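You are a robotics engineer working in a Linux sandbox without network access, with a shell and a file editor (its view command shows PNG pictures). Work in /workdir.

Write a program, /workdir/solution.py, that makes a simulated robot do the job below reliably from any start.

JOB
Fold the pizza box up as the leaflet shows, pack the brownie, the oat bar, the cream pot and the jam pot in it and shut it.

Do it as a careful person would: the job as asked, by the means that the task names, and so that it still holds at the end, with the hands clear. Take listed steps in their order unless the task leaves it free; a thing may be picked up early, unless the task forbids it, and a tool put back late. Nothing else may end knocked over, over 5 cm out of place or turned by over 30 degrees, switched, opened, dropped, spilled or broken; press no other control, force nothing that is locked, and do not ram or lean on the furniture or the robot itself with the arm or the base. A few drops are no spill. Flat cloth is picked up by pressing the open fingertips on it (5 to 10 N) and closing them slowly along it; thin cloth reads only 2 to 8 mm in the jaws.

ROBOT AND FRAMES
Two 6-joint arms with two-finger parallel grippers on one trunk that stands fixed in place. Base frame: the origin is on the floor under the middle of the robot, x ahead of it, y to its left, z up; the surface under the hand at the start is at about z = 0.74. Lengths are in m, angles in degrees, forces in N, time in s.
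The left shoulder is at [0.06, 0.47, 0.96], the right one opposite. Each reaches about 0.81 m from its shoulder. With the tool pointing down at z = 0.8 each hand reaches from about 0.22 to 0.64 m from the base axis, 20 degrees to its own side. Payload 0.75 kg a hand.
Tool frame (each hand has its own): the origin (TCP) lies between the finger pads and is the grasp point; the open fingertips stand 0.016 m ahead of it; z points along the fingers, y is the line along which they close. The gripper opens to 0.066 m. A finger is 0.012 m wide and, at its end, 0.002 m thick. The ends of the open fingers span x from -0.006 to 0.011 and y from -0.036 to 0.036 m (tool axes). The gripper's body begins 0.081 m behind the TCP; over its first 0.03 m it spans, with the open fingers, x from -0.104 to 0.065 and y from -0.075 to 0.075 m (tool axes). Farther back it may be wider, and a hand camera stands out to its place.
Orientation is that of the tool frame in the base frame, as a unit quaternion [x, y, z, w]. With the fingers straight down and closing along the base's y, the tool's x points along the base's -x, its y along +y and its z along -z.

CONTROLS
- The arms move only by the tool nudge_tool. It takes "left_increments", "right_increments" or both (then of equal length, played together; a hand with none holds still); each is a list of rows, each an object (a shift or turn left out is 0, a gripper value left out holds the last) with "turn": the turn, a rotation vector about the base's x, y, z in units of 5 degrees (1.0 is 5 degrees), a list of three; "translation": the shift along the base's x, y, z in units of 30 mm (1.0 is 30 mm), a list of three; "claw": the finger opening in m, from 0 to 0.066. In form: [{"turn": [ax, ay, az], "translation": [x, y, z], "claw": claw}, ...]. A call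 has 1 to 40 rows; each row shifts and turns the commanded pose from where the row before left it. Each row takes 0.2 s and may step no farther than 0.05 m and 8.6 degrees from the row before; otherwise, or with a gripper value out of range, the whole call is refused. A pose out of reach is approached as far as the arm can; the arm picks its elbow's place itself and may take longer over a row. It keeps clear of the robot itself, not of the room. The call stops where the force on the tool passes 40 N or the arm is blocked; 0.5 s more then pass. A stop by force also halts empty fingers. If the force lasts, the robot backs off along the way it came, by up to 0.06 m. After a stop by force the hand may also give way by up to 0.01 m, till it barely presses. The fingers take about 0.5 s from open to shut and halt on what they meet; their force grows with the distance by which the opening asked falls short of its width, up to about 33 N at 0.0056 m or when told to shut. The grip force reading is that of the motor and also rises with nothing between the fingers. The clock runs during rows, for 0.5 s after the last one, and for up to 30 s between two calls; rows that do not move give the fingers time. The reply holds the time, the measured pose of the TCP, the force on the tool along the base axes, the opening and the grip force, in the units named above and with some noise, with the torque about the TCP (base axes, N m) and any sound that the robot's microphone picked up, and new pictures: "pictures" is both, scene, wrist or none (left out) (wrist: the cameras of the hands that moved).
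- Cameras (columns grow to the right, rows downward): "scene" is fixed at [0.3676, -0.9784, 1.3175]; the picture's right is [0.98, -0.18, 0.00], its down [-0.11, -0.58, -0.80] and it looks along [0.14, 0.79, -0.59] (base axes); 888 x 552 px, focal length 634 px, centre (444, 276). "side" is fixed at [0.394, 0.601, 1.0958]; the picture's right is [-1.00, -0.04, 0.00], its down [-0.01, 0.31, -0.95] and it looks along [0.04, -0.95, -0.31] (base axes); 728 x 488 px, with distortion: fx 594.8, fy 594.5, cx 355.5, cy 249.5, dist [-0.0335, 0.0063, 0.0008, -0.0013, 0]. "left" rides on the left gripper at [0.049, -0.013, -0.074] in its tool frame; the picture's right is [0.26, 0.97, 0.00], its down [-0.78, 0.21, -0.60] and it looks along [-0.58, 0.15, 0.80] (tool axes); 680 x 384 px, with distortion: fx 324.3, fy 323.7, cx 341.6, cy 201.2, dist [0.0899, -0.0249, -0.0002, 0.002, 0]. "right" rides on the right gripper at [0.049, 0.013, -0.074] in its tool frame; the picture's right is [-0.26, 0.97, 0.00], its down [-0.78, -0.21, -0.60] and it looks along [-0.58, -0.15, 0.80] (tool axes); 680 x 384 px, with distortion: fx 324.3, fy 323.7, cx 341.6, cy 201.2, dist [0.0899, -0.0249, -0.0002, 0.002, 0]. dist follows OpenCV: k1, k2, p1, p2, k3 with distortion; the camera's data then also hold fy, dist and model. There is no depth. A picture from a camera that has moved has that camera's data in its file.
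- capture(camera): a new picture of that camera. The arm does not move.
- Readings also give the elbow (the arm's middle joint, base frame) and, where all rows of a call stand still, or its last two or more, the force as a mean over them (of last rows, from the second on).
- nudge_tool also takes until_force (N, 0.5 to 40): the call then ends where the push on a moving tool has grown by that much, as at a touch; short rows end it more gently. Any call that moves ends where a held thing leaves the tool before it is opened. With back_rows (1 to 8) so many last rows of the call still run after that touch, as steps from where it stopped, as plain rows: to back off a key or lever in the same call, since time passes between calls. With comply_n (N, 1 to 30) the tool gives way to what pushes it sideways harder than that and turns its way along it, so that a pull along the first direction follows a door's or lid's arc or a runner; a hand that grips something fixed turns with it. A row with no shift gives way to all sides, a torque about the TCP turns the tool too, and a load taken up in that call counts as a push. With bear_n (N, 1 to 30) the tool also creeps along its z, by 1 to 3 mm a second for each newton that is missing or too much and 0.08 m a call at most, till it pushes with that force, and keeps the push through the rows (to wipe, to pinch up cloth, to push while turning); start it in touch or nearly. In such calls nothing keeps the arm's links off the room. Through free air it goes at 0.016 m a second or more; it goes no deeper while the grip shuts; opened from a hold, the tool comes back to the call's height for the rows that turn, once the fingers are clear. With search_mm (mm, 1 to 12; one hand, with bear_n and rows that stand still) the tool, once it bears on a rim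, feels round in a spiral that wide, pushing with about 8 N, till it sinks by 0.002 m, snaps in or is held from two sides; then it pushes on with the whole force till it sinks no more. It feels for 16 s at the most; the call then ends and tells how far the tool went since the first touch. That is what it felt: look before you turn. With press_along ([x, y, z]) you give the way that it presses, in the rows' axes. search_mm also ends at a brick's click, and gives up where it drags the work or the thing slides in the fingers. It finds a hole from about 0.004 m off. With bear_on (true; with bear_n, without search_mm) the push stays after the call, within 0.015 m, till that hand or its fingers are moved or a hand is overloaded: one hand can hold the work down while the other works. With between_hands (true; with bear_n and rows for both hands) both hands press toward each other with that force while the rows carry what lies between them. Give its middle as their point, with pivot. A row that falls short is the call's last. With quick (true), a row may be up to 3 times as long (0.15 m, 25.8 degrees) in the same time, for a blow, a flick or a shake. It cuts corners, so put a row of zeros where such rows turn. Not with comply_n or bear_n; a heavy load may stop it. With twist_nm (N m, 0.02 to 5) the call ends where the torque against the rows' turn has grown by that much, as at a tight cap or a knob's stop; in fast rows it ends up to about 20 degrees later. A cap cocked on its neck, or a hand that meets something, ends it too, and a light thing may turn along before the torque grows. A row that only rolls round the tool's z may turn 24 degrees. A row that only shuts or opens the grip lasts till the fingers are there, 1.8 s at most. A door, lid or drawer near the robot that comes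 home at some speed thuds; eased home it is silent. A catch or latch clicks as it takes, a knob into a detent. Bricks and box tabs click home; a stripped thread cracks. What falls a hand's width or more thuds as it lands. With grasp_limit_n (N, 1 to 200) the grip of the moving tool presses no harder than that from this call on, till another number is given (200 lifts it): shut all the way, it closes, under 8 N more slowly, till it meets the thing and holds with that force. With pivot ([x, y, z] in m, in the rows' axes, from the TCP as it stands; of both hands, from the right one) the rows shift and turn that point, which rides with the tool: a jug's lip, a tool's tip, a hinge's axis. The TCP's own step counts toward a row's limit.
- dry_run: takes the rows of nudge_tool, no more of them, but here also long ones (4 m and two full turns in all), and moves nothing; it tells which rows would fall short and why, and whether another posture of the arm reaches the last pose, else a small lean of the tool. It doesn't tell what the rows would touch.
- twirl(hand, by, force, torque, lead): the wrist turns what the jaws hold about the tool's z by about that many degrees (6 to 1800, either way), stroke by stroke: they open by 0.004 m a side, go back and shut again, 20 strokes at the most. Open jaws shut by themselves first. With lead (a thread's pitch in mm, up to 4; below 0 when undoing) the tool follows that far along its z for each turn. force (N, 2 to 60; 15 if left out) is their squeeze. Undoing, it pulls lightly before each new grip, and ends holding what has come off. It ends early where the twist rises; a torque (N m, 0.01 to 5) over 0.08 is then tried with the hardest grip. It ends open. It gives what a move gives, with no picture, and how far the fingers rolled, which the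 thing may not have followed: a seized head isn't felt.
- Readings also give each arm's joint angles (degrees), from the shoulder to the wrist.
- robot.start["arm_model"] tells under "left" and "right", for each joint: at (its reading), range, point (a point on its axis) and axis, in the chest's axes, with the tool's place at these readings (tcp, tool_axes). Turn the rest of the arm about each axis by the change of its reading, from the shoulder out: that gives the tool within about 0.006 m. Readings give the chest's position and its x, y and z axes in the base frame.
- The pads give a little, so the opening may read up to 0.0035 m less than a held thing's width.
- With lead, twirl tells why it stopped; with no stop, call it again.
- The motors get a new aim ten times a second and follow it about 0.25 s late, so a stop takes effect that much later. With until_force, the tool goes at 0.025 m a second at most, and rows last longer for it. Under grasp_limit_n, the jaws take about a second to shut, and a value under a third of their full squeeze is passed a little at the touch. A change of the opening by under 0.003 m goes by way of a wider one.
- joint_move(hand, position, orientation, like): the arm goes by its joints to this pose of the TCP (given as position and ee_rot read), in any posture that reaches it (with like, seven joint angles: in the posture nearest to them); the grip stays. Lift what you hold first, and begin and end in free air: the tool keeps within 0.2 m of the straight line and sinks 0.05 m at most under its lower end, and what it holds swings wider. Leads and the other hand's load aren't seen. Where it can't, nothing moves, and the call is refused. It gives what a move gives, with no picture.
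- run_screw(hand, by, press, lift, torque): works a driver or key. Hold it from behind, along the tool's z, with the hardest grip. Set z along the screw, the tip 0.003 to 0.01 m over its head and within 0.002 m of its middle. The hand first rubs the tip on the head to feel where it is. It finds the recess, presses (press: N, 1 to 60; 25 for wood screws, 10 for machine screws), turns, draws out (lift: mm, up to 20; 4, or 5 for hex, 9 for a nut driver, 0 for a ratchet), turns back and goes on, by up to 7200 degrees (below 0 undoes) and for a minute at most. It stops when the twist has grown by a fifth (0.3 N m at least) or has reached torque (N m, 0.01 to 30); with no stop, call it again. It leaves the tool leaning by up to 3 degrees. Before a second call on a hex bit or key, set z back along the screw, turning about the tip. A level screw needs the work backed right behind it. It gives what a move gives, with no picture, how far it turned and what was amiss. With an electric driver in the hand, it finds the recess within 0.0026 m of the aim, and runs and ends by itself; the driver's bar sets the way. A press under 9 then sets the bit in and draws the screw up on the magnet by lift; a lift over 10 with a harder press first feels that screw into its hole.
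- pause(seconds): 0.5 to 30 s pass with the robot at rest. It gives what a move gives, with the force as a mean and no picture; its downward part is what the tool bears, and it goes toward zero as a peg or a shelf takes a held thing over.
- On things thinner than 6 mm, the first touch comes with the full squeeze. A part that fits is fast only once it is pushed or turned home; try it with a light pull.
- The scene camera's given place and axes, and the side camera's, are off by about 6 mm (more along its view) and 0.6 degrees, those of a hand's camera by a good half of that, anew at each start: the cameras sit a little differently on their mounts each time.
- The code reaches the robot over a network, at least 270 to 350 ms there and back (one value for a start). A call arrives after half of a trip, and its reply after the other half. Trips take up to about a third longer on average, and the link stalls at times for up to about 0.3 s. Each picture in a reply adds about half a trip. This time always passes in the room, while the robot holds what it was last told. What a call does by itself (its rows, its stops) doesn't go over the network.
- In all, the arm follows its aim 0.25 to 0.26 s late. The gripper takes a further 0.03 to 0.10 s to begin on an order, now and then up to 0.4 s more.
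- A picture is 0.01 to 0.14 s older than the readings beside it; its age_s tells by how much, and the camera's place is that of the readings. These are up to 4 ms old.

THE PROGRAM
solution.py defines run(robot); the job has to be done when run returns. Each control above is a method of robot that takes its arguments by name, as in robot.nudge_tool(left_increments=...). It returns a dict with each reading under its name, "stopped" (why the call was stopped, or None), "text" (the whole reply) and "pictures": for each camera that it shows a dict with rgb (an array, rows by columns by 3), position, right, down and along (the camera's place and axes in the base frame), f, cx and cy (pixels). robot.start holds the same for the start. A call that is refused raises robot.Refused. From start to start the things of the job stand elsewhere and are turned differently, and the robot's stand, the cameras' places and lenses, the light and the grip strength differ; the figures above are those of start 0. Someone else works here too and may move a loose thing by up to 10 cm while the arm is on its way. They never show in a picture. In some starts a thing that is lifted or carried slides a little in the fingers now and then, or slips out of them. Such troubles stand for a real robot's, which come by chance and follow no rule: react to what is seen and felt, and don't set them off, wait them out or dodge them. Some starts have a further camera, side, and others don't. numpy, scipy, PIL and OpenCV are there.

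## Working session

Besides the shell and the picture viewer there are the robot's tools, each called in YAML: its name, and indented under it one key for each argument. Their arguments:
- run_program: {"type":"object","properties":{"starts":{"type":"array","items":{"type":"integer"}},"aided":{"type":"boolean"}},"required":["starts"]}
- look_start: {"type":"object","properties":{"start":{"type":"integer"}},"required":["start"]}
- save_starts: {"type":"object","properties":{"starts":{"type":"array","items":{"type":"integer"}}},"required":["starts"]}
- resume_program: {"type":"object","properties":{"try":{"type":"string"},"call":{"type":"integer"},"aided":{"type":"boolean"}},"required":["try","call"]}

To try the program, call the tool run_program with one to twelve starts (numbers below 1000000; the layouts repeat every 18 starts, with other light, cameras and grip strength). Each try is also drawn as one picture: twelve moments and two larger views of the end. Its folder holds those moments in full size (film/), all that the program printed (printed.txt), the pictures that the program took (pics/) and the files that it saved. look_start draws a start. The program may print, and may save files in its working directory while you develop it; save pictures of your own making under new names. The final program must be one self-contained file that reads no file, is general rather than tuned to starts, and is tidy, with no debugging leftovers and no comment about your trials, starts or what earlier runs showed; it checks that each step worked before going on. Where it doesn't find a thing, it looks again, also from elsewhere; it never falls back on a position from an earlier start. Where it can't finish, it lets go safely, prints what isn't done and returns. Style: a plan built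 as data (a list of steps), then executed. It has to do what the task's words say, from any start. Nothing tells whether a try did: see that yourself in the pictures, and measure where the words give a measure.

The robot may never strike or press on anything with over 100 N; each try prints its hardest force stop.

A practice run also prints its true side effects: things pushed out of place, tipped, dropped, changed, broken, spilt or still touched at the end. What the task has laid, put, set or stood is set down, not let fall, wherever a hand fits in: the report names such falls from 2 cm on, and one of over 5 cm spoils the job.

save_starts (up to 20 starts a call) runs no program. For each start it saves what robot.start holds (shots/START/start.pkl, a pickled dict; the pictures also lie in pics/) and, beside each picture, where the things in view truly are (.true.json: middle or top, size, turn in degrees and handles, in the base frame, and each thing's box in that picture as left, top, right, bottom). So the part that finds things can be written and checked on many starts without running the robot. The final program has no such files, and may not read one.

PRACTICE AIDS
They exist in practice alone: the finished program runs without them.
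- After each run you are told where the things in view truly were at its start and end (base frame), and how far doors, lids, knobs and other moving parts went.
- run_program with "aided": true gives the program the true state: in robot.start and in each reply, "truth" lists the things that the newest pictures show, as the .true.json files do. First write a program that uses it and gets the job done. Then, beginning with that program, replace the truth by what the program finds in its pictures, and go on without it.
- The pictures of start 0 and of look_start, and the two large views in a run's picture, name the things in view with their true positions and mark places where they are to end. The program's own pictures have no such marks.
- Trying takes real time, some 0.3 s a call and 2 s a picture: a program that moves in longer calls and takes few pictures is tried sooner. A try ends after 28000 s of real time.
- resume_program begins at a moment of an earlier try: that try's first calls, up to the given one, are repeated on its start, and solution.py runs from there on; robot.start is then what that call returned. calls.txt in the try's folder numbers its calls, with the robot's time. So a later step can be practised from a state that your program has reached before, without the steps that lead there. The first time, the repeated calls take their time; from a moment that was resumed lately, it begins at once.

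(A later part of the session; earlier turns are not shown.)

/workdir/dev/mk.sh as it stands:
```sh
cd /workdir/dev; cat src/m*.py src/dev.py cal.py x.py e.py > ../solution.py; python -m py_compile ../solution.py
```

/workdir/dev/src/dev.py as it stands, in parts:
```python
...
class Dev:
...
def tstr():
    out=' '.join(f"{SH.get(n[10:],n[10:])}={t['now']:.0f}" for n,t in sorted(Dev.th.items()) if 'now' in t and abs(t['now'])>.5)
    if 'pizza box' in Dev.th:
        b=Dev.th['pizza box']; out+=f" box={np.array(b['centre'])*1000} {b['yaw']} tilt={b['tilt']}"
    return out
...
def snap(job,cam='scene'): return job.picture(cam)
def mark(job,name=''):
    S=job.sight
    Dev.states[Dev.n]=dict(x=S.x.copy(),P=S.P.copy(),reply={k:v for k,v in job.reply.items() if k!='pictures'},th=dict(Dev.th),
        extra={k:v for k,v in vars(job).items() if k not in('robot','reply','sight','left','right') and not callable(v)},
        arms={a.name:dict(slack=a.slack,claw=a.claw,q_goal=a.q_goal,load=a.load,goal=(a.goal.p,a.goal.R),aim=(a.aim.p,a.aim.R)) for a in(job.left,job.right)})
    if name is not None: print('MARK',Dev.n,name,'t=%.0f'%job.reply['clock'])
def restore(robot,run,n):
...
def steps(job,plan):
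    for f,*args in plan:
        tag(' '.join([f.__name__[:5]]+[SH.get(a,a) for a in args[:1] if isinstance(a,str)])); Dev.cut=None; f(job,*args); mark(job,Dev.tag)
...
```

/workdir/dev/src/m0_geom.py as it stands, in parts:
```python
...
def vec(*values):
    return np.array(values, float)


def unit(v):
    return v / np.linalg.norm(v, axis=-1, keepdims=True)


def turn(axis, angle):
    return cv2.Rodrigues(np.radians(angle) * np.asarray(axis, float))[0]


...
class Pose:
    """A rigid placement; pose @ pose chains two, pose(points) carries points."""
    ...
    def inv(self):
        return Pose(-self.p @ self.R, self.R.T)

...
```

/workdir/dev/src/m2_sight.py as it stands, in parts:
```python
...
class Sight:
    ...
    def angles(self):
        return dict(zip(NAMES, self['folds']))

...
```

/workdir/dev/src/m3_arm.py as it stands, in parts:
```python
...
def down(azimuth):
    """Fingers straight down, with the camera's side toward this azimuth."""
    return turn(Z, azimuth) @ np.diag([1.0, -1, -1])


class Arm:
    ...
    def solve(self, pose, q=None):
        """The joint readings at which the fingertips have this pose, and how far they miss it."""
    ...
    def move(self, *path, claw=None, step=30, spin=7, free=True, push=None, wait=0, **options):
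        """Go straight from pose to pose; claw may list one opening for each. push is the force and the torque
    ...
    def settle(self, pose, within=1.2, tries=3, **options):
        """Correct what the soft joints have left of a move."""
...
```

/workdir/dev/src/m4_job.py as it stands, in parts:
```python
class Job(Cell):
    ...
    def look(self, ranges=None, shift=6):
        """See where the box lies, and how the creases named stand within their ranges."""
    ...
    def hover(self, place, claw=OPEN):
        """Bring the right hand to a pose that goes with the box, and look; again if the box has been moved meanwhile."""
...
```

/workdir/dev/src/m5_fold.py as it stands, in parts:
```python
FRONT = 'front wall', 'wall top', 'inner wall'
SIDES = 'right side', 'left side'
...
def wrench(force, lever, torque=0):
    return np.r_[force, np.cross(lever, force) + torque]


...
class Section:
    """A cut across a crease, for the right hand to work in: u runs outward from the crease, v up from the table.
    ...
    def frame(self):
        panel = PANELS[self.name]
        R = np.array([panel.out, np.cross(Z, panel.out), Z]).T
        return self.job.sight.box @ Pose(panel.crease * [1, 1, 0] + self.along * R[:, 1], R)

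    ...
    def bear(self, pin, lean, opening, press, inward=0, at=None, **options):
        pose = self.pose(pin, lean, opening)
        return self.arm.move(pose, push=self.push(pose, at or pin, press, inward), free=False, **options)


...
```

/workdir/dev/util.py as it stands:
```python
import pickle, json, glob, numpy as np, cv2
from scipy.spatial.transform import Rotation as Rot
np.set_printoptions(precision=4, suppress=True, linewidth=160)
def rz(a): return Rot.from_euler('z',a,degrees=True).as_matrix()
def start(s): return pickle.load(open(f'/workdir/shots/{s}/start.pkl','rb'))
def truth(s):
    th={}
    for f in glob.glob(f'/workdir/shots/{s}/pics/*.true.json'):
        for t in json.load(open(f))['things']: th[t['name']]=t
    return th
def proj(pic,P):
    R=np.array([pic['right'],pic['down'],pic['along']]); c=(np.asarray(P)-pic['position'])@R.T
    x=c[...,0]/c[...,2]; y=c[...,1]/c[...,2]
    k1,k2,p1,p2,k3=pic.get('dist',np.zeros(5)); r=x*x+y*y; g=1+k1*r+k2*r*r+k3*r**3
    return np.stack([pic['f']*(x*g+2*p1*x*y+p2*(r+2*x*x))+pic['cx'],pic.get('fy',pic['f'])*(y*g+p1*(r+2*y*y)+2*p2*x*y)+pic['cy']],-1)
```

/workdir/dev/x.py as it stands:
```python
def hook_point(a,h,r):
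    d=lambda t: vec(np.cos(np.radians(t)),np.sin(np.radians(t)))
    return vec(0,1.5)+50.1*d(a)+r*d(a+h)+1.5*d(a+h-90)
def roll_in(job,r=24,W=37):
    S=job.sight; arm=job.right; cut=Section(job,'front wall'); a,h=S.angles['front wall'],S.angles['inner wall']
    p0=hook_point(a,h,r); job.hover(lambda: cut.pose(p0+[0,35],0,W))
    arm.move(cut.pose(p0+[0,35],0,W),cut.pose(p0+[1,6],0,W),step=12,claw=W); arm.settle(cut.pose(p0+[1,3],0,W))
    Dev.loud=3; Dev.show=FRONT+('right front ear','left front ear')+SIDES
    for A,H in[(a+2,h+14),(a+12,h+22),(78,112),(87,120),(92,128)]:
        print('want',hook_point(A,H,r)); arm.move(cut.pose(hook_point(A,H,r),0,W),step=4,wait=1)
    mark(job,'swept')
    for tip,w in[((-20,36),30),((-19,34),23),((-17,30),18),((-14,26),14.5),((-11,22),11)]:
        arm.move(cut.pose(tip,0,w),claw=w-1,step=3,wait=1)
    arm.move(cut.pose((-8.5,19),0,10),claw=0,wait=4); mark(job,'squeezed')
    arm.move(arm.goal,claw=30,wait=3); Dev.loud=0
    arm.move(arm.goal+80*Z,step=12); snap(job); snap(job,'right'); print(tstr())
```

resume_program:
  try: "058_start0"
  call: 373
  aided: true

```text
start 0: the program ran to its end; ended at 747 s after 13 calls; force stops 0; side effects: snack box front is still touched; snack box inner is still touched; picture: runs/059_start0/film.png
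truly, at the start (base frame, m): pizza box middle [0.462, -0.25, 0.741], turned 169.0 degrees; brownie middle [0.557, 0.09, 0.757], turned -98.0 degrees; pizza box inside top [0.462, -0.252, 0.743], turned 169.0 degrees; oat bar middle [0.535, 0.0, 0.755], turned -15.0 degrees; cream pot middle [0.449, 0.113, 0.755], turned -102.0 degrees; jam pot middle [0.431, 0.025, 0.755], turned -102.0 degrees; pizza box right side middle [0.356, -0.23, 0.741], turned to 0.0 degrees (shut 90.0, open 0.0); pizza box right front ear middle [0.378, -0.116, 0.741], turned to -0.0 degrees (shut 90.0, open 0.0); pizza box front wall middle [0.484, -0.139, 0.741], turned to -0.0 degrees (shut 90.0, open 0.0); pizza box wall top middle [0.488, -0.114, 0.741], turned to 0.0 degrees (shut 90.0, open 0.0); pizza box right back ear middle [0.335, -0.34, 0.741], turned to 0.0 degrees (shut 90.0, open 0.0); pizza box back wall middle [0.441, -0.361, 0.741], turned to -0.0 degrees (shut 90.0, open 0.0); pizza box inner wall middle [0.493, -0.09, 0.741], turned to 0.0 degrees (shut 90.0, open 0.0); snack tray middle [0.494, 0.057, 0.742], turned -102.0 degrees; pizza box left side middle [0.569, -0.27, 0.741], turned to 0.0 degrees (shut 90.0, open 0.0); pizza box left front ear middle [0.59, -0.157, 0.741], turned to -0.0 degrees (shut 90.0, open 0.0)
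truly, at the end (base frame, m): pizza box middle [0.408, -0.281, 0.742], turned 173.0 degrees; brownie middle [0.557, 0.09, 0.757], turned -98.0 degrees; pizza box inside top [0.408, -0.282, 0.743], turned 173.0 degrees; oat bar middle [0.535, 0.0, 0.755], turned -15.0 degrees; cream pot middle [0.449, 0.113, 0.755], turned -102.0 degrees; jam pot middle [0.431, 0.025, 0.755], turned -102.0 degrees; pizza box inner wall middle [0.417, -0.204, 0.774], turned to 105.2 degrees (shut 90.0, open 0.0); pizza box front wall middle [0.419, -0.188, 0.763], turned to 85.7 degrees (shut 90.0, open 0.0); pizza box wall top middle [0.419, -0.189, 0.788], turned to 39.8 degrees (shut 90.0, open 0.0); pizza box left front ear middle [0.478, -0.2, 0.763], turned to 89.3 degrees (shut 90.0, open 0.0); pizza box right front ear middle [0.359, -0.186, 0.764], turned to 89.3 degrees (shut 90.0, open 0.0); pizza box left side middle [0.494, -0.291, 0.763], turned to 89.8 degrees (shut 90.0, open 0.0); pizza box right side middle [0.322, -0.27, 0.763], turned to 89.5 degrees (shut 90.0, open 0.0); pizza box left back ear middle [0.459, -0.381, 0.763], turned to 78.1 degrees (shut 90.0, open 0.0); pizza box right back ear middle [0.334, -0.367, 0.763], turned to 74.3 degrees (shut 90.0, open 0.0); pizza box back wall middle [0.394, -0.393, 0.742], turned to 0.1 degrees (shut 90.0, open 0.0)
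truly, parts that move: pizza box right side turns from 90 (shut) to 0 (open) degrees: 0 at the start, 0 to 89.6 on the way, 89.5 at the end; pizza box right front ear turns from 90 (shut) to 0 (open) degrees: -0 at the start, -0 to 94.1 on the way, 89.3 at the end; pizza box front wall turns from 90 (shut) to 0 (open) degrees: -0 at the start, -0 to 90.7 on the way, 85.7 at the end; pizza box wall top turns from 90 (shut) to 0 (open) degrees: 0 at the start, 0 to 60 on the way, 39.8 at the end; pizza box right back ear turns from 90 (shut) to 0 (open) degrees: 0 at the start, 0 to 74.4 on the way, 74.3 at the end; pizza box back wall turns from 90 (shut) to 0 (open) degrees: -0 at the start, -1.4 to 0.1 on the way, 0.1 at the end; pizza box inner wall turns from 90 (shut) to 0 (open) degrees: 0 at the start, 0 to 135.4 on the way, 105.2 at the end; pizza box left side turns from 90 (shut) to 0 (open) degrees: 0 at the start, 0 to 90.1 on the way, 89.8 at the end
374  r in[-22.6  32.7] out[ 4.8 32.6] F=[ 6. -6. -1.] slid=3 q4=-2,53 w=27.4 g=1   FW=89.3 WT=5.6 IW=124.7 RFE=89.5 RS=87.2 LS=89.5
375  r in[-22.5  28.3] out[ 0.1 28.4] F=[ 3. -2.  6.] slid=-2 q4=-1,51 w=22.6 g=2   FW=90.4 WT=6.3 IW=135.4 RFE=89.8 RS=87.4 LS=89.3
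376  r in[-19.4  27.1] out[ 0.2 27.3] F=[ 2. -1.  1.] slid=-2 q4=-1,50 w=19.6 g=4 stopped in row 3 (right hand): the held thing left the tool; the commanded pose   FW=90.0 WT=14.4 IW=133.8 RFE=89.6 RS=88.3 LS=89.2
377  r in[-15.8  22.5] out[-0.3 22.5] F=[-4.  4. 16.] slid=-3 q4=-2,51 w=15.5 g=8   FW=90.6 WT=30.3 IW=131.2 RFE=89.9 RS=88.9 LS=89.5
378  r in[-12.5  18. ] out[-0.3 17.9] F=[-7.  4. 20.] slid=-3 q4=-2,50 w=12.2 g=13   FW=90.7 WT=44.4 IW=126.6 RFE=90.0 RS=89.2 LS=89.8
379  r in[-8.6 12.1] out[-0.5 12.1] F=[-4.  3. 12.] slid=-3 q4=-2,50 w=8.1 g=30   FW=90.7 WT=57.3 IW=121.8 RFE=89.9 RS=89.5 LS=90.0
MARK 379 squeezed t=735
380  r in[-8.5 11.8] out[-0.4 11.8] F=[-2.  0. 24.] slid=-2 q4=-2,50 w=8.1 g=31   FW=90.6 WT=58.9 IW=120.5 RFE=89.9 RS=89.5 LS=90.1
381  r in[-8.9 10.6] out[ 0.2 11.9] F=[ 11. -10.  22.] slid=-3 q4=8,42 w=9.2 g=33   FW=90.6 WT=59.8 IW=119.6 RFE=90.0 RS=89.6 LS=90.1
382  r in[-11.7   8.5] out[ 1.9 12.3] F=[11. -9. 20.] slid=-5 q4=21,36 w=14.1 g=33   FW=90.6 WT=60.0 IW=119.4 RFE=90.0 RS=89.6 LS=90.1
383  r in[-8.9  9.4] out[-0.8  9.3] F=[-5.  6.  1.] slid=-3 q4=-2,50 w=8.1 g=30   FW=90.6 WT=59.2 IW=120.2 RFE=89.9 RS=89.5 LS=90.1
384  r in[-19.7   9.8] out[10.6  9.5] F=[-4.  4.  0.] slid=7 q4=-2,50 w=30.3 g=1   FW=85.7 WT=39.8 IW=105.3 RFE=89.3 RS=89.5 LS=89.8
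FW=86 IW=105 LBE=78 LFE=89 LS=90 RBE=74 RFE=89 RS=90 WT=40 box=[ 408. -281.  742.] 173.0 tilt=0
END FW=86 IW=105 LBE=78 LFE=89 LS=90 RBE=74 RFE=89 RS=90 WT=40 box=[ 408. -281.  742.] 173.0 tilt=0
```

```bash
cd /workdir/dev; cat >> x.py <<'EOF'
def press_top(job,press=30):
    S=job.sight; arm=job.right; cut=Section(job,'front wall')
    def pose(u,v,side): return cut.frame @ Pose([u,0,v],down(90+90*side))
    side=min((1,-1),key=lambda s: abs(arm.solve(pose(0,50,s))[0][5]))
    job.hover(lambda: pose(0,100,side))
    Dev.cut=None; Dev.loud=3
    arm.move(pose(-1,65,side),step=12); arm.settle(pose(-1,58,side))
    R=cut.frame.R
    arm.move(pose(-1,51,side),step=3,free=False,wait=1)
    for u,v,f,h in[(-2,51,10,2),(-4.5,50,16,5),(-4.5,49,22,6),(-4.5,47,28,5),(-4.5,46,33,3)]:
        arm.move(pose(u,v,side),push=wrench(R@vec(-h,0,-f),np.zeros(3)),free=False,wait=3)
    arm.move(pose(-4.5,48,side),push=np.zeros(6),free=False,wait=2)
    Dev.loud=0
    arm.move(pose(-4.5,100,side)); snap(job); snap(job,'right'); print(tstr())
EOF
cat > e.py <<'EOF'
def main(robot):
    job=restore(robot,'059_start0',379); arm=job.right; cut=Section(job,'front wall')
    Dev.loud=3; Dev.show=FRONT+('right front ear',)+SIDES
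    cut.bear((-8.5,14),0,10,0,wait=2)
    arm.move(*[cut.pose((8-w if w>25 else 4-w,14),0,w) for w in (20,30,40,50)],claw=[20,30,40,50],free=False,wait=2)
    arm.move(arm.goal+80*Z,step=12); Dev.loud=0
    job.look({'front wall':(74,92),'wall top':(20,50),'inner wall':(90,120)}); mark(job,'released')
    press_top(job)
EOF
sh mk.sh
```

```text
(no output)
```

resume_program:
  try: "059_start0"
  call: 379
  aided: true

```text
start 0: the program ran to its end; ended at 766 s after 20 calls; force stops 1, the hardest at 42 N; side effects: none; picture: runs/060_start0/film.png
truly, at the start (base frame, m): pizza box middle [0.462, -0.25, 0.741], turned 169.0 degrees; brownie middle [0.557, 0.09, 0.757], turned -98.0 degrees; pizza box inside top [0.462, -0.252, 0.743], turned 169.0 degrees; oat bar middle [0.535, 0.0, 0.755], turned -15.0 degrees; cream pot middle [0.449, 0.113, 0.755], turned -102.0 degrees; jam pot middle [0.431, 0.025, 0.755], turned -102.0 degrees; pizza box right side middle [0.356, -0.23, 0.741], turned to 0.0 degrees (shut 90.0, open 0.0); pizza box right front ear middle [0.378, -0.116, 0.741], turned to -0.0 degrees (shut 90.0, open 0.0); pizza box front wall middle [0.484, -0.139, 0.741], turned to -0.0 degrees (shut 90.0, open 0.0); pizza box wall top middle [0.488, -0.114, 0.741], turned to 0.0 degrees (shut 90.0, open 0.0); pizza box right back ear middle [0.335, -0.34, 0.741], turned to 0.0 degrees (shut 90.0, open 0.0); pizza box back wall middle [0.441, -0.361, 0.741], turned to -0.0 degrees (shut 90.0, open 0.0); pizza box inner wall middle [0.493, -0.09, 0.741], turned to 0.0 degrees (shut 90.0, open 0.0); snack tray middle [0.494, 0.057, 0.742], turned -102.0 degrees; pizza box left side middle [0.569, -0.27, 0.741], turned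 to 0.0 degrees (shut 90.0, open 0.0); pizza box left front ear middle [0.59, -0.157, 0.741], turned to -0.0 degrees (shut 90.0, open 0.0)
truly, at the end (base frame, m): pizza box middle [0.404, -0.312, 0.742], turned 173.0 degrees; brownie middle [0.557, 0.09, 0.757], turned -98.0 degrees; pizza box inside top [0.404, -0.313, 0.743], turned 173.0 degrees; oat bar middle [0.535, 0.0, 0.755], turned -15.0 degrees; cream pot middle [0.449, 0.113, 0.755], turned -102.0 degrees; jam pot middle [0.431, 0.025, 0.755], turned -102.0 degrees; pizza box inner wall middle [0.416, -0.214, 0.788], turned to 83.0 degrees (shut 90.0, open 0.0); pizza box wall top middle [0.418, -0.194, 0.779], turned to 29.5 degrees (shut 90.0, open 0.0); pizza box front wall middle [0.417, -0.208, 0.759], turned to 52.9 degrees (shut 90.0, open 0.0); pizza box left front ear middle [0.475, -0.229, 0.764], turned to 85.3 degrees (shut 90.0, open 0.0); pizza box right front ear middle [0.356, -0.216, 0.763], turned to 87.2 degrees (shut 90.0, open 0.0); pizza box left side middle [0.491, -0.322, 0.763], turned to 87.4 degrees (shut 90.0, open 0.0); pizza box right side middle [0.319, -0.302, 0.763], turned to 89.9 degrees (shut 90.0, open 0.0); pizza box left back ear middle [0.457, -0.412, 0.764], turned to 78.1 degrees (shut 90.0, open 0.0); pizza box right back ear middle [0.331, -0.398, 0.763], turned to 74.3 degrees (shut 90.0, open 0.0); pizza box back wall middle [0.391, -0.424, 0.742], turned to -0.1 degrees (shut 90.0, open 0.0)
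truly, parts that move: pizza box right side turns from 90 (shut) to 0 (open) degrees: 0 at the start, 0 to 90.3 on the way, 89.9 at the end; pizza box right front ear turns from 90 (shut) to 0 (open) degrees: -0 at the start, -0 to 90 on the way, 87.2 at the end; pizza box front wall turns from 90 (shut) to 0 (open) degrees: -0 at the start, -0 to 90.7 on the way, 52.9 at the end; pizza box wall top turns from 90 (shut) to 0 (open) degrees: 0 at the start, 0 to 58.1 on the way, 29.5 at the end; pizza box right back ear turns from 90 (shut) to 0 (open) degrees: 0 at the start, 0 to 74.4 on the way, 74.3 at the end; pizza box back wall turns from 90 (shut) to 0 (open) degrees: -0 at the start, -0.8 to -0 on the way, -0.1 at the end; pizza box inner wall turns from 90 (shut) to 0 (open) degrees: 0 at the start, 0 to 135.4 on the way, 83 at the end; pizza box left side turns from 90 (shut) to 0 (open) degrees: 0 at the start, 0 to 90.3 on the way, 87.4 at the end
380  r in[-8. 12.] out[ 0.1 12. ] F=[-4.  5.  2.] slid=-2 q4=-1,50 w=8.1 g=31   FW=90.6 WT=58.1 IW=121.1 RFE=89.9 RS=89.5 LS=90.0
381  r in[-44.1   9.5] out[5.5 9.1] F=[ 6. -6. -4.] slid=-18 q4=-1,49 w=49.6 g=0   FW=55.0 WT=28.8 IW=82.9 RFE=86.9 RS=89.4 LS=87.5
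382  r in[-43.1  89.8] out[ 6.5 89.5] F=[ 0. -0. -6.] slid=-22 q4=-1,61 w=49.6 g=0   FW=52.9 WT=28.8 IW=82.6 RFE=86.8 RS=89.4 LS=87.5
  see 384   FW=86/53 WT=20/29 IW=96/83 RS=80/89 RFE=79/87 LS=77/88 LFE=73/85 box=[ 406. -310.  173.] e=[-0.5  0. ] t=741
MARK 384 released t=741
  see 387   FW=86/53 WT=20/29 IW=96/83 RS=80/89 RFE=79/87 LS=77/88 LFE=73/85 box=[ 406. -310.  173.] e=[-0.5 -0.2] t=747
388  r p=[ -0.3 -89.5  64.7] d=[-0.3  1.  -0.3] dr=[ 0.1 -0.4 -0.1] F=[-1. -1.  3.] w=65.9 g=0   FW=52.9 WT=28.8 IW=82.6 RFE=86.8 RS=89.4 LS=87.5
389  r p=[  0.9 -90.   57.4] d=[ 0.9  0.5 -0.6] dr=[ 0.   0.4 -0.1] F=[-1. -2.  3.] w=65.9 g=0   FW=52.9 WT=28.8 IW=82.6 RFE=86.8 RS=89.4 LS=87.5
390  r p=[ -0.8 -92.   51.8] d=[-0.8 -1.5  0.8] dr=[-0.2  0.1  0. ] F=[5. 5. 3.] w=65.9 g=0   FW=52.1 WT=29.2 IW=86.2 RFE=86.7 RS=89.3 LS=87.4
391  r p=[  0.3 -85.6  47.9] d=[ 0.3  3.9 -3.1] dr=[ 0.1 -0.6 -0.3] F=[-1. -2.  5.] w=65.9 g=0   FW=56.6 WT=31.0 IW=89.8 RFE=87.0 RS=89.2 LS=87.8
392  r p=[  0.5 -82.2  46. ] d=[ 0.5  4.8 -4. ] dr=[ 0.2 -0.5  0.3] F=[ -5. -10.  14.] w=65.9 g=0   FW=59.6 WT=32.3 IW=91.3 RFE=87.8 RS=89.9 LS=90.0
393  r p=[  0.5 -81.8  45.7] d=[ 0.5  5.2 -3.3] dr=[ 0.2 -0.3  0.2] F=[ -6. -10.  27.] w=65.9 g=1   FW=60.0 WT=32.3 IW=91.3 RFE=88.4 RS=90.0 LS=90.1
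394  r p=[  0.4 -81.6  45.3] d=[ 0.4  5.4 -1.7] dr=[ 0.2 -0.3  0.2] F=[-4. -7. 34.] w=65.9 g=1   FW=60.2 WT=32.4 IW=91.3 RFE=89.1 RS=90.2 LS=90.2
395  r p=[  0.5 -81.8  45.6] d=[ 0.5  5.2 -0.4] dr=[ 0.  -0.2  0.3] F=[-1. -1.  7.] w=65.9 g=1 stopped in row 4 (right hand): the force on the tool passed its limit at 42 N (t  FW=60.1 WT=32.4 IW=91.1 RFE=87.9 RS=90.3 LS=90.3
396  r p=[ -0.6 -87.3  48.4] d=[-0.6 -0.3  0.4] dr=[-0.  -0.2  0.2] F=[5. 6. 2.] w=65.9 g=0   FW=53.2 WT=31.4 IW=89.6 RFE=87.2 RS=89.9 LS=87.9
FW=53 IW=83 LBE=78 LFE=85 LS=87 RBE=74 RFE=87 RS=90 WT=30 box=[ 404. -312.  742.] 173.0 tilt=0
END FW=53 IW=83 LBE=78 LFE=85 LS=87 RBE=74 RFE=87 RS=90 WT=30 box=[ 404. -312.  742.] 173.0 tilt=0
```

```bash
cd /workdir/dev; cat > x.py <<'EOF'
def polar(angle):
    return vec(np.cos(np.radians(angle)), np.sin(np.radians(angle)))
def stance(cut,a,b,tilt):
    y=vec(a[0]-b[0],0,a[1]-b[1]); y[1]=np.sqrt(67.4**2-y@y); y=unit(y)
    up=turn(-Y,tilt)@Z; z=-unit(up-(up@y)*y); y=y*np.sign(np.cross(y,z)[0])
    return cut.frame@Pose(vec(a[0]+b[0],0,a[1]+b[1])/2,np.array([np.cross(y,z),y,z]).T)
def ridge(fw,wt): return vec(0,1.5)+43.1*polar(fw)+7*polar(fw+wt)
def on_hook(fw,wt,way,tilt,r):
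    s=1 if way<180+tilt else -1
    return ridge(fw,wt)+(r+4.8*s)*polar(way)+1.5*polar(way-90)+4.8*s*polar(tilt)
def roll_in(job,r=23):
    S=job.sight; arm=job.right; cut=Section(job,'front wall'); a,h=S.angles['front wall'],S.angles['inner wall']
    def free(fw,way,up=0,tilt=-5):
        A=on_hook(fw,0,way,tilt,r); B=vec(A[0]+20,max(A[1],ridge(fw,0)[1]+7))
        return stance(cut,A+[0,up],B+[0,up],tilt)
    job.hover(lambda: free(a,a+h,35)); Dev.cut=None
    arm.move(free(a,a+h,35),free(a,a+h,7),step=12); arm.settle(free(a,a+h,4))
    Dev.loud=3; Dev.show=FRONT+('right front ear','left front ear')+SIDES
    for A,H in[(a+2,h+12),(a+12,h+18),(78,108),(87,114),(92,118)]:
        arm.move(free(A,A+H),step=4,wait=1)
    mark(job,'swept')
    for wt,way,tilt,H,V,extra in[(3,208,-5,3,10,0),(15,220,-5,8,22,1),(40,240,0,8,25,2),(65,258,6,5,27,2),(85,270,12,3,28,2),(90,275,12,2,28,2)]:
        B=ridge(90.5,wt)+[-0.5-extra,1.4]; p=stance(cut,on_hook(90.5,wt,way,tilt,r)-[extra,0],B,tilt)
        at=cut.frame([B[0],-32,B[1]])
        arm.move(p,push=wrench(cut.frame.R@vec(-H,0,-V),at-p.p),free=False,wait=2,step=3)
    arm.move(p,push=np.zeros(6),free=False,wait=2); Dev.loud=0
    arm.move(p+cut.frame.R@vec(-8,0,8),p+cut.frame.R@vec(-15,0,70),step=12); snap(job); snap(job,'right'); print(tstr())
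EOF
cat > e.py <<'EOF'
def main(robot):
    job=restore(robot,'057_start0',366)
    steps(job,[(roll_in,)])
EOF
sh mk.sh
```

```text
(no output)
```

resume_program:
  try: "057_start0"
  call: 366
  aided: true

```text
start 0: the program ran to its end; ended at 747 s after 22 calls; force stops 1, the hardest at 43 N; side effects: none; picture: runs/061_start0/film.png
truly, at the start (base frame, m): pizza box middle [0.462, -0.25, 0.741], turned 169.0 degrees; brownie middle [0.557, 0.09, 0.757], turned -98.0 degrees; pizza box inside top [0.462, -0.252, 0.743], turned 169.0 degrees; oat bar middle [0.535, 0.0, 0.755], turned -15.0 degrees; cream pot middle [0.449, 0.113, 0.755], turned -102.0 degrees; jam pot middle [0.431, 0.025, 0.755], turned -102.0 degrees; pizza box right side middle [0.356, -0.23, 0.741], turned to 0.0 degrees (shut 90.0, open 0.0); pizza box right front ear middle [0.378, -0.116, 0.741], turned to -0.0 degrees (shut 90.0, open 0.0); pizza box front wall middle [0.484, -0.139, 0.741], turned to -0.0 degrees (shut 90.0, open 0.0); pizza box wall top middle [0.488, -0.114, 0.741], turned to 0.0 degrees (shut 90.0, open 0.0); pizza box right back ear middle [0.335, -0.34, 0.741], turned to 0.0 degrees (shut 90.0, open 0.0); pizza box back wall middle [0.441, -0.361, 0.741], turned to -0.0 degrees (shut 90.0, open 0.0); pizza box inner wall middle [0.493, -0.09, 0.741], turned to 0.0 degrees (shut 90.0, open 0.0); snack tray middle [0.494, 0.057, 0.742], turned -102.0 degrees; pizza box left side middle [0.569, -0.27, 0.741], turned to 0.0 degrees (shut 90.0, open 0.0); pizza box left front ear middle [0.59, -0.157, 0.741], turned to -0.0 degrees (shut 90.0, open 0.0)
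truly, at the end (base frame, m): pizza box middle [0.406, -0.284, 0.742], turned 168.0 degrees; brownie middle [0.557, 0.09, 0.757], turned -98.0 degrees; pizza box inside top [0.405, -0.286, 0.743], turned 168.0 degrees; oat bar middle [0.535, 0.0, 0.755], turned -15.0 degrees; cream pot middle [0.449, 0.113, 0.755], turned -102.0 degrees; jam pot middle [0.431, 0.025, 0.755], turned -102.0 degrees; pizza box inner wall middle [0.426, -0.19, 0.785], turned to 80.5 degrees (shut 90.0, open 0.0); pizza box wall top middle [0.431, -0.169, 0.779], turned to 40.1 degrees (shut 90.0, open 0.0); pizza box front wall middle [0.428, -0.182, 0.759], turned to 52.9 degrees (shut 90.0, open 0.0); pizza box right front ear middle [0.366, -0.183, 0.764], turned to 85.9 degrees (shut 90.0, open 0.0); pizza box left front ear middle [0.484, -0.209, 0.764], turned to 85.5 degrees (shut 90.0, open 0.0); pizza box right side middle [0.32, -0.266, 0.763], turned to 88.2 degrees (shut 90.0, open 0.0); pizza box left side middle [0.491, -0.303, 0.763], turned to 87.7 degrees (shut 90.0, open 0.0); pizza box left back ear middle [0.448, -0.389, 0.764], turned to 78.2 degrees (shut 90.0, open 0.0); pizza box right back ear middle [0.323, -0.363, 0.764], turned to 74.4 degrees (shut 90.0, open 0.0); pizza box back wall middle [0.381, -0.395, 0.742], turned to -0.1 degrees (shut 90.0, open 0.0)
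truly, parts that move: pizza box right side turns from 90 (shut) to 0 (open) degrees: 0 at the start, 0 to 88.2 on the way, 88.2 at the end; pizza box right front ear turns from 90 (shut) to 0 (open) degrees: -0 at the start, -0 to 92.3 on the way, 85.9 at the end; pizza box front wall turns from 90 (shut) to 0 (open) degrees: -0 at the start, -0 to 90.8 on the way, 52.9 at the end; pizza box wall top turns from 90 (shut) to 0 (open) degrees: 0 at the start, 0 to 75.4 on the way, 40.1 at the end; pizza box right back ear turns from 90 (shut) to 0 (open) degrees: 0 at the start, 0 to 74.4 on the way, 74.4 at the end; pizza box back wall turns from 90 (shut) to 0 (open) degrees: -0 at the start, -0.5 to -0 on the way, -0.1 at the end; pizza box inner wall turns from 90 (shut) to 0 (open) degrees: 0 at the start, 0 to 119.5 on the way, 80.5 at the end; pizza box left side turns from 90 (shut) to 0 (open) degrees: 0 at the start, 0 to 89.3 on the way, 87.7 at the end
  see 369 roll_  LFE=73/78 box=[ 410. -288.  174.] e=[-0.7 -0.5] t=716
374 roll_ r p=[   0.8 -111.9   57.1] d=[ 0.8 -0.8  0. ] dr=[-0.   0.  -0.1] F=[-6. -8. -1.] w=65.9 g=0   FW=52.8 WT=1.9 IW=95.6 RFE=79.8 LFE=78.1 RS=80.0 LS=77.5
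375 roll_ r p=[   0.7 -101.1   54.6] d=[ 0.7 -0.8  0.3] dr=[-0.2 -0.1 -0.1] F=[-7. -7. -1.] w=65.9 g=0   FW=60.7 WT=2.8 IW=101.1 RFE=82.3 LFE=80.9 RS=80.0 LS=77.5
376 roll_ r p=[ -0.6 -90.8  57.2] d=[-0.6 -2.   3.2] dr=[0.  0.2 0.2] F=[-4. -7.  0.] w=65.9 g=0   FW=68.4 WT=2.9 IW=100.8 RFE=84.4 LFE=90.5 RS=80.0 LS=77.6
377 roll_ r p=[ -0.5 -84.3  58.1] d=[-0.5 -2.5  5.4] dr=[-0.7  0.4  0. ] F=[-3. -7.  5.] w=65.9 g=0   FW=75.4 WT=3.1 IW=102.3 RFE=86.1 LFE=99.9 RS=80.0 LS=80.1
378 roll_ r p=[ -0.  -80.2  57.7] d=[-0.  -1.7  6.3] dr=[-0.5  0.3  0. ] F=[ 1. -4. 11.] w=65.9 g=0   FW=80.3 WT=3.3 IW=103.5 RFE=91.9 LFE=106.3 RS=81.3 LS=83.0
MARK 378 swept t=732
379 roll_ r p=[ -0.9 -76.8  48.1] d=[-0.9  2.9 -0.8] dr=[0.2 0.  0.2] F=[12.  4. 22.] w=65.5 g=0   FW=85.6 WT=6.8 IW=114.2 RFE=88.8 LFE=89.3 RS=84.2 LS=89.3
380 roll_ r p=[ -0.4 -73.9  46.5] d=[-0.4  4.3 -0.5] dr=[0.4 0.3 0. ] F=[-1. -2.  4.] w=65.9 g=0 stopped in row 3 (right hand): the force on the tool passed its limit at 43 N (t  FW=89.6 WT=8.2 IW=119.5 RFE=89.5 LFE=89.6 RS=84.9 LS=89.3
381 roll_ r p=[  0.6 -70.9  42.6] d=[ 0.6  5.8 -0.5] dr=[ 0.4 -0.2 -0.6] F=[ -8. -15.  26.] w=65.9 g=0   FW=90.8 WT=24.1 IW=117.7 RFE=91.2 LFE=90.6 RS=85.3 LS=89.2
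382 roll_ r p=[  1.3 -69.6  38.1] d=[ 1.3  7.9 -1.1] dr=[ 0.8 -0.4 -0.6] F=[-5. -9. 28.] w=65.9 g=0   FW=90.7 WT=58.4 IW=97.8 RFE=92.3 LFE=91.5 RS=86.6 LS=89.1
383 roll_ r p=[  1.8 -71.   34.6] d=[ 1.8  7.8 -1.7] dr=[ 0.7 -0.4 -0.6] F=[-6. -6. 32.] w=65.9 g=0   FW=90.4 WT=75.4 IW=91.4 RFE=91.6 LFE=89.8 RS=88.1 LS=89.0
384 roll_ r p=[  1.8 -71.1  34.4] d=[ 1.8  8.5 -1.2] dr=[ 1.1 -0.1  0.5] F=[-4. -0. 31.] w=65.9 g=0   FW=90.4 WT=75.3 IW=91.5 RFE=91.6 LFE=89.8 RS=88.1 LS=89.0
385 roll_ r p=[  1.1 -77.8  36. ] d=[1.1 1.8 0.4] dr=[ 0.2 -0.1 -0.2] F=[4. 5. 6.] w=65.9 g=0   FW=88.0 WT=66.7 IW=94.1 RFE=89.4 LFE=89.4 RS=88.2 LS=89.0
FW=53 IW=80 LBE=78 LFE=86 LS=88 RBE=74 RFE=86 RS=88 WT=40 box=[ 406. -284.  742.] 168.0 tilt=0
MARK 388 roll_ t=746
END FW=53 IW=80 LBE=78 LFE=86 LS=88 RBE=74 RFE=86 RS=88 WT=40 box=[ 406. -284.  742.] 168.0 tilt=0
```

```bash
cd /workdir/dev; python - <<'EOF'
s=open('x.py').read()
s=s[:s.index('def roll_in')]+'''def sweep(job,r=23):
    S=job.sight; arm=job.right; cut=Section(job,'front wall'); a,h=S.angles['front wall'],S.angles['inner wall']
    def free(fw,way,up=0,tilt=-5):
        A=on_hook(fw,0,way,tilt,r); B=vec(A[0]+20,max(A[1],ridge(fw,0)[1]+7))
        return stance(cut,A+[0,up],B+[0,up],tilt)
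    job.hover(lambda: free(a,a+h,35)); Dev.cut=None
    arm.move(free(a,a+h,35),free(a,a+h,7),step=12); arm.settle(free(a,a+h,4))
    Dev.loud=3; Dev.show=FRONT+('right front ear','left front ear')+SIDES
    for A,H,f in[(a+2,h+12,1),(a+12,h+18,2),(78,h+26,3),(87,h+32,4),(92,h+36,4)]:
        p=free(A,A+H); arm.move(p,step=4,wait=1,free=False,push=wrench(cut.frame.R@vec(-0.5*f,0,-f),32*cut.frame.R[:,1]))
def boxerr(job):
    b=Dev.th['pizza box']; B=job.sight.box; T=Pose(np.array(b['centre'])*1000,turn(Z,b['yaw']))
    print('     box at B,A',B.inv()(T([-32,-86,0]))[:2]-[-32,-86],B.inv()(T([32,-86,0]))[:2]-[32,-86])
def seat(job,r=23):
    S=job.sight; arm=job.right; cut=Section(job,'front wall'); Dev.cut=None
    Dev.loud=3; Dev.show=FRONT+('right front ear','left front ear')+SIDES
    for wt,way,tilt,H,V,more in[(3,208,-5,4,12,0),(15,220,-5,7,22,0),(40,240,0,7,22,0),(60,262,6,3,18,0),(65,270,12,2,16,5),(65,270,12,2,16,10),(90,270,12,2,24,10),(90,270,12,2,30,10)]:
        B=ridge(90.5,wt)+[-0.5,1.4]; p=stance(cut,on_hook(90.5,wt,way,tilt,r)+[more,0],B,tilt)
        at=cut.frame([B[0],-32,B[1]])
        arm.move(p,push=wrench(cut.frame.R@vec(-H,0,-V),at-p.p),free=False,wait=2,step=3); boxerr(job); mark(job,None)
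    arm.move(p,push=np.zeros(6),free=False,wait=2); Dev.loud=0
    arm.move(p+cut.frame.R@vec(-8,0,8),p+cut.frame.R@vec(-15,0,70),step=12); snap(job); snap(job,'right'); print(tstr())
'''
open('x.py','w').write(s)
EOF
cat > e.py <<'EOF'
def main(robot):
    job=restore(robot,'057_start0',366)
    steps(job,[(straighten,'right side'),(straighten,'left side'),(sweep,),(seat,)])
EOF
sh mk.sh
```

```text
(no output)
```

resume_program:
  try: "057_start0"
  call: 366
  aided: true

```text
start 0: the program ran to its end; ended at 787 s after 42 calls; force stops 0; side effects: none; picture: runs/062_start0/film.png
truly, at the start (base frame, m): pizza box middle [0.462, -0.25, 0.741], turned 169.0 degrees; brownie middle [0.557, 0.09, 0.757], turned -98.0 degrees; pizza box inside top [0.462, -0.252, 0.743], turned 169.0 degrees; oat bar middle [0.535, 0.0, 0.755], turned -15.0 degrees; cream pot middle [0.449, 0.113, 0.755], turned -102.0 degrees; jam pot middle [0.431, 0.025, 0.755], turned -102.0 degrees; pizza box right side middle [0.356, -0.23, 0.741], turned to 0.0 degrees (shut 90.0, open 0.0); pizza box right front ear middle [0.378, -0.116, 0.741], turned to -0.0 degrees (shut 90.0, open 0.0); pizza box front wall middle [0.484, -0.139, 0.741], turned to -0.0 degrees (shut 90.0, open 0.0); pizza box wall top middle [0.488, -0.114, 0.741], turned to 0.0 degrees (shut 90.0, open 0.0); pizza box right back ear middle [0.335, -0.34, 0.741], turned to 0.0 degrees (shut 90.0, open 0.0); pizza box back wall middle [0.441, -0.361, 0.741], turned to -0.0 degrees (shut 90.0, open 0.0); pizza box inner wall middle [0.493, -0.09, 0.741], turned to 0.0 degrees (shut 90.0, open 0.0); snack tray middle [0.494, 0.057, 0.742], turned -102.0 degrees; pizza box left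 side middle [0.569, -0.27, 0.741], turned to 0.0 degrees (shut 90.0, open 0.0); pizza box left front ear middle [0.59, -0.157, 0.741], turned to -0.0 degrees (shut 90.0, open 0.0)
truly, at the end (base frame, m): pizza box middle [0.419, -0.264, 0.741], turned 172.0 degrees; brownie middle [0.557, 0.09, 0.757], turned -98.0 degrees; pizza box inside top [0.419, -0.266, 0.743], turned 172.0 degrees; oat bar middle [0.535, 0.0, 0.755], turned -15.0 degrees; cream pot middle [0.449, 0.113, 0.755], turned -102.0 degrees; jam pot middle [0.431, 0.025, 0.755], turned -102.0 degrees; pizza box inner wall middle [0.433, -0.158, 0.796], turned to 82.6 degrees (shut 90.0, open 0.0); pizza box wall top middle [0.435, -0.145, 0.778], turned to 1.2 degrees (shut 90.0, open 0.0); pizza box front wall middle [0.433, -0.16, 0.759], turned to 52.2 degrees (shut 90.0, open 0.0); pizza box right front ear middle [0.372, -0.167, 0.763], turned to 87.1 degrees (shut 90.0, open 0.0); pizza box left front ear middle [0.491, -0.183, 0.764], turned to 85.2 degrees (shut 90.0, open 0.0); pizza box right side middle [0.333, -0.252, 0.763], turned to 89.8 degrees (shut 90.0, open 0.0); pizza box left side middle [0.505, -0.276, 0.763], turned to 87.4 degrees (shut 90.0, open 0.0); pizza box right back ear middle [0.343, -0.349, 0.763], turned to 74.4 degrees (shut 90.0, open 0.0); pizza box left back ear middle [0.469, -0.365, 0.764], turned to 78.2 degrees (shut 90.0, open 0.0); pizza box back wall middle [0.403, -0.376, 0.741], turned to -0.0 degrees (shut 90.0, open 0.0)
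truly, parts that move: pizza box right side turns from 90 (shut) to 0 (open) degrees: 0 at the start, 0 to 92.1 on the way, 89.8 at the end; pizza box right front ear turns from 90 (shut) to 0 (open) degrees: -0 at the start, -0 to 89.2 on the way, 87.1 at the end; pizza box front wall turns from 90 (shut) to 0 (open) degrees: -0 at the start, -0 to 83.4 on the way, 52.2 at the end; pizza box wall top turns from 90 (shut) to 0 (open) degrees: 0 at the start, 0 to 5.7 on the way, 1.2 at the end; pizza box right back ear turns from 90 (shut) to 0 (open) degrees: 0 at the start, 0 to 74.4 on the way, 74.4 at the end; pizza box back wall turns from 90 (shut) to 0 (open) degrees: -0 at the start, -0.1 to 0.1 on the way, -0 at the end; pizza box inner wall turns from 90 (shut) to 0 (open) degrees: 0 at the start, 0 to 125.1 on the way, 82.6 at the end; pizza box left side turns from 90 (shut) to 0 (open) degrees: 0 at the start, 0 to 92.2 on the way, 87.4 at the end
7
394 sweep r p=[  0.7 -87.6  51.4] d=[ 0.7  1.2 -2.3] dr=[ 0.2 -0.6  0.2] F=[-5. -7.  0.] w=65.9 g=0   FW=72.2 WT=4.1 IW=112.7 RFE=88.3 LFE=90.4 RS=89.4 LS=86.8
395 sweep r p=[  1.4 -78.8  48.8] d=[ 1.4  3.2 -3.6] dr=[ 0.7 -0.8  0.3] F=[-5. -5.  1.] w=65.9 g=0   FW=78.6 WT=4.9 IW=117.8 RFE=88.8 LFE=88.5 RS=89.4 LS=88.1
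396 sweep r p=[  1.4 -74.6  47. ] d=[ 1.4  4.1 -4.2] dr=[ 0.7 -0.8  0.4] F=[-5. -7. -1.] w=65.9 g=0   FW=80.0 WT=5.1 IW=120.5 RFE=88.9 LFE=88.8 RS=89.4 LS=88.9
MARK 396 sweep t=768
397 seat r p=[  1.9 -72.3  44.2] d=[ 1.9  7.4 -4.7] dr=[ 0.5 -0.9 -0.8] F=[4. 3. 8.] w=65.9 g=1   FW=77.3 WT=5.1 IW=119.3 RFE=88.7 LFE=88.7 RS=89.4 LS=89.4
     box at B,A [-0.1  1.8] [-0.1  2. ]
398 seat r p=[  4.8 -60.4  35. ] d=[  4.8  18.7 -11.9] dr=[ 1.9 -1.6 -2.3] F=[-4. -2. 11.] w=65.9 g=0   FW=83.4 WT=5.7 IW=125.1 RFE=89.2 LFE=89.1 RS=90.1 LS=89.7
     box at B,A [-0.1  1.8] [-0.1  2. ]
399 seat r p=[ 16.3 -49.7   9.4] d=[ 16.3  29.  -33.7] dr=[ 4.3 -4.6 -2.7] F=[-4. -5. -2.] w=65.9 g=0   FW=52.6 WT=1.2 IW=82.8 RFE=87.1 LFE=85.3 RS=89.9 LS=87.4
     box at B,A [ 1.  -7.1] [ 1.  -6.9]
400 seat r p=[ 13.7 -57.   11.5] d=[ 13.7  23.4 -28. ] dr=[ 3.6 -3.5 -1.9] F=[-6. -3. -1.] w=65.9 g=0   FW=52.3 WT=1.2 IW=82.7 RFE=87.1 LFE=85.2 RS=89.9 LS=87.4
     box at B,A [ -1.1 -14.4] [ -1.1 -14.2]
401 seat r p=[ 13.1 -64.6  12.9] d=[ 13.1  19.3 -25.7] dr=[ 3.4 -3.3 -1.5] F=[-6. -4. -2.] w=65.9 g=0   FW=52.2 WT=1.2 IW=82.6 RFE=87.1 LFE=85.2 RS=89.9 LS=87.4
     box at B,A [ -3.5 -22. ] [ -3.6 -23. ]
402 seat r p=[ 12.  -70.7  16.1] d=[ 12.   15.7 -22.5] dr=[ 2.6 -2.8 -1.4] F=[ 3.  3. -0.] w=65.9 g=0   FW=52.2 WT=1.2 IW=82.6 RFE=87.1 LFE=85.2 RS=89.9 LS=87.4
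     box at B,A [ -3.4 -23. ] [ -3.4 -23.9]
403 seat r p=[ 13.3 -68.6  13.2] d=[ 13.3  17.1 -22.4] dr=[ 2.8 -2.9 -2.1] F=[-3. -3.  7.] w=65.5 g=0   FW=52.2 WT=1.2 IW=82.6 RFE=87.1 LFE=85.2 RS=89.9 LS=87.4
     box at B,A [ -3.4 -23. ] [ -3.4 -23.9]
404 seat r p=[ 13.6 -68.2  12.9] d=[ 13.6  17.6 -22.8] dr=[ 2.4 -3.1 -2.8] F=[-2. -1. 12.] w=64.8 g=0   FW=52.2 WT=1.2 IW=82.6 RFE=87.1 LFE=85.2 RS=89.8 LS=87.4
     box at B,A [ -3.4 -23. ] [ -3.4 -23.9]
405 seat r p=[  7.6 -77.9  18.8] d=[  7.6   7.9 -16.8] dr=[ 2.  -1.3 -0.2] F=[-0. -0. -4.] w=65.9 g=0   FW=52.2 WT=1.2 IW=82.6 RFE=87.1 LFE=85.2 RS=89.8 LS=87.4
FW=52 IW=83 LBE=78 LFE=85 LS=87 RBE=74 RFE=87 RS=90 WT=1 box=[ 419. -264.  741.] 172.0 tilt=0
MARK 408 seat t=786
END FW=52 IW=83 LBE=78 LFE=85 LS=87 RBE=74 RFE=87 RS=90 WT=1 box=[ 419. -264.  741.] 172.0 tilt=0
```

```bash
cd /workdir/dev; head -14 ../runs/062*/printed.txt | cut -c1-220; python v.py 62 3 560 392-397:r
```

```text
  see 369 strai RS  LFE=73/78 box=[ 410. -288.  174.] e=[-0.7 -0.1] t=716
  see 376 strai RS  RS=89/90 RFE=79/87 LFE=73/78 box=[ 412. -290.  172.] e=[-0.8  0.4] t=730
MARK 376 strai RS t=730
  see 379 strai LS  RFE=79/87 LFE=73/78 box=[ 412. -289.  172.] e=[-0.8  0.5] t=734
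  see 386 strai LS  RFE=79/87 LS=87/87 LFE=73/85 box=[ 413. -288.  173.] e=[-0.8 -0.3] t=748
MARK 386 strai LS t=748
  see 389 sweep  RFE=79/87 LFE=73/85 box=[ 413. -288.  173.] e=[-1.1 -0. ] t=756
392 sweep r p=[  -0.4 -110.    56.4] d=[-0.4  1.4 -0.7] dr=[-0.1 -0.2 -0.1] F=[-1. -2.  3.] w=65.9 g=0   FW=51.5 WT=2.3 IW=99.7 RFE=86.9 LFE=84.9 RS=89.7 LS=87.2
393 sweep r p=[ -0.  -98.7  49.2] d=[-0.   1.9 -5.2] dr=[ 0.2 -0.3 -0. ] F=[-7. -8. -1.] w=65.9 g=0   FW=60.7 WT=3.8 IW=110.5 RFE=87.5 LFE=85.9 RS=89.5 LS=86.7
394 sweep r p=[  0.7 -87.6  51.4] d=[ 0.7  1.2 -2.3] dr=[ 0.2 -0.6  0.2] F=[-5. -7.  0.] w=65.9 g=0   FW=72.2 WT=4.1 IW=112.7 RFE=88.3 LFE=90.4 RS=89.4 LS=86.8
395 sweep r p=[  1.4 -78.8  48.8] d=[ 1.4  3.2 -3.6] dr=[ 0.7 -0.8  0.3] F=[-5. -5.  1.] w=65.9 g=0   FW=78.6 WT=4.9 IW=117.8 RFE=88.8 LFE=88.5 RS=89.4 LS=88.1
396 sweep r p=[  1.4 -74.6  47. ] d=[ 1.4  4.1 -4.2] dr=[ 0.7 -0.8  0.4] F=[-5. -7. -1.] w=65.9 g=0   FW=80.0 WT=5.1 IW=120.5 RFE=88.9 LFE=88.8 RS=89.4 LS=88.9
MARK 396 sweep t=768
397 seat r p=[  1.9 -72.3  44.2] d=[ 1.9  7.4 -4.7] dr=[ 0.5 -0.9 -0.8] F=[4. 3. 8.] w=65.9 g=1   FW=77.3 WT=5.1 IW=119.3 RFE=88.7 LFE=88.7 RS=89.4 LS=89.4
```

View /workdir/dev/a.png

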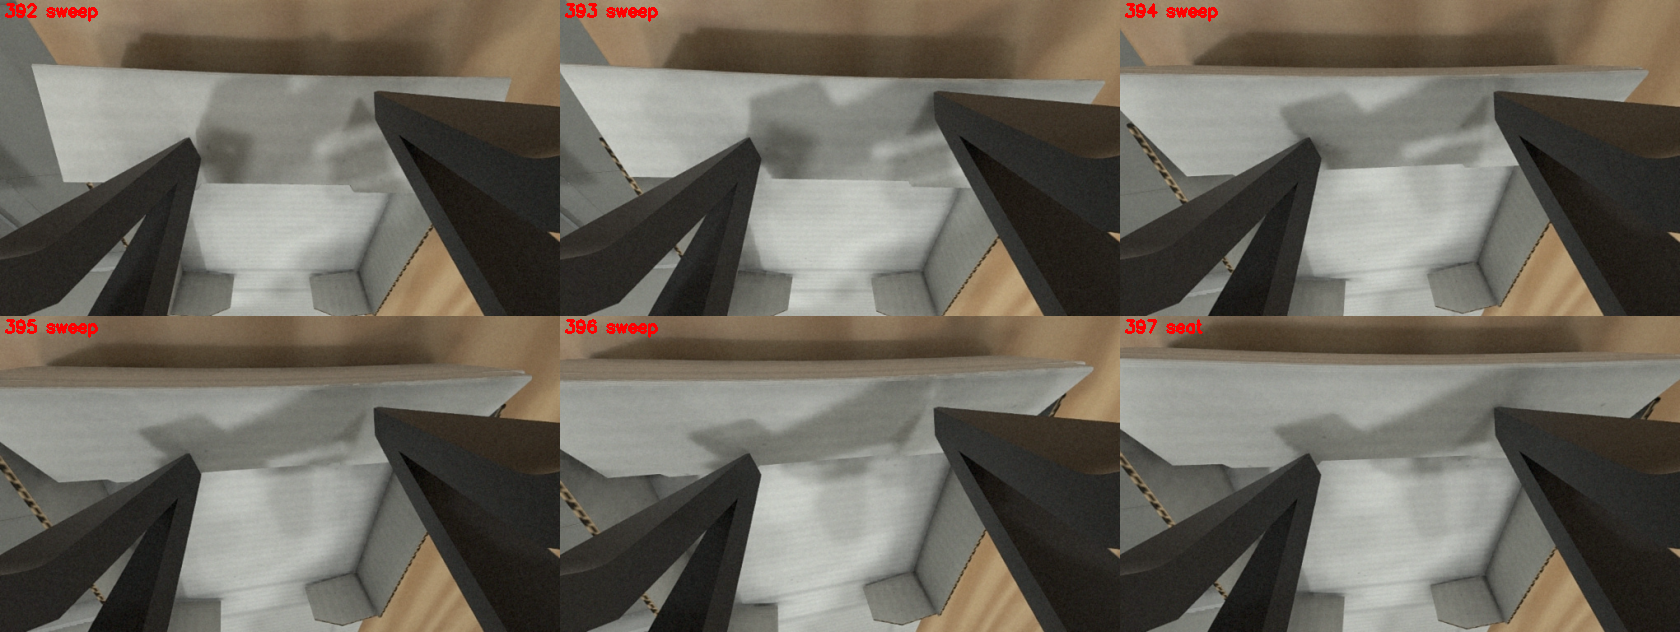

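```bash
cd /workdir/dev; python v.py 62 2 800 396:r:200,0,600,200 397:r:200,0,600,200 407:s:330,130,730,400 408:r
```

```text
(no output)
```

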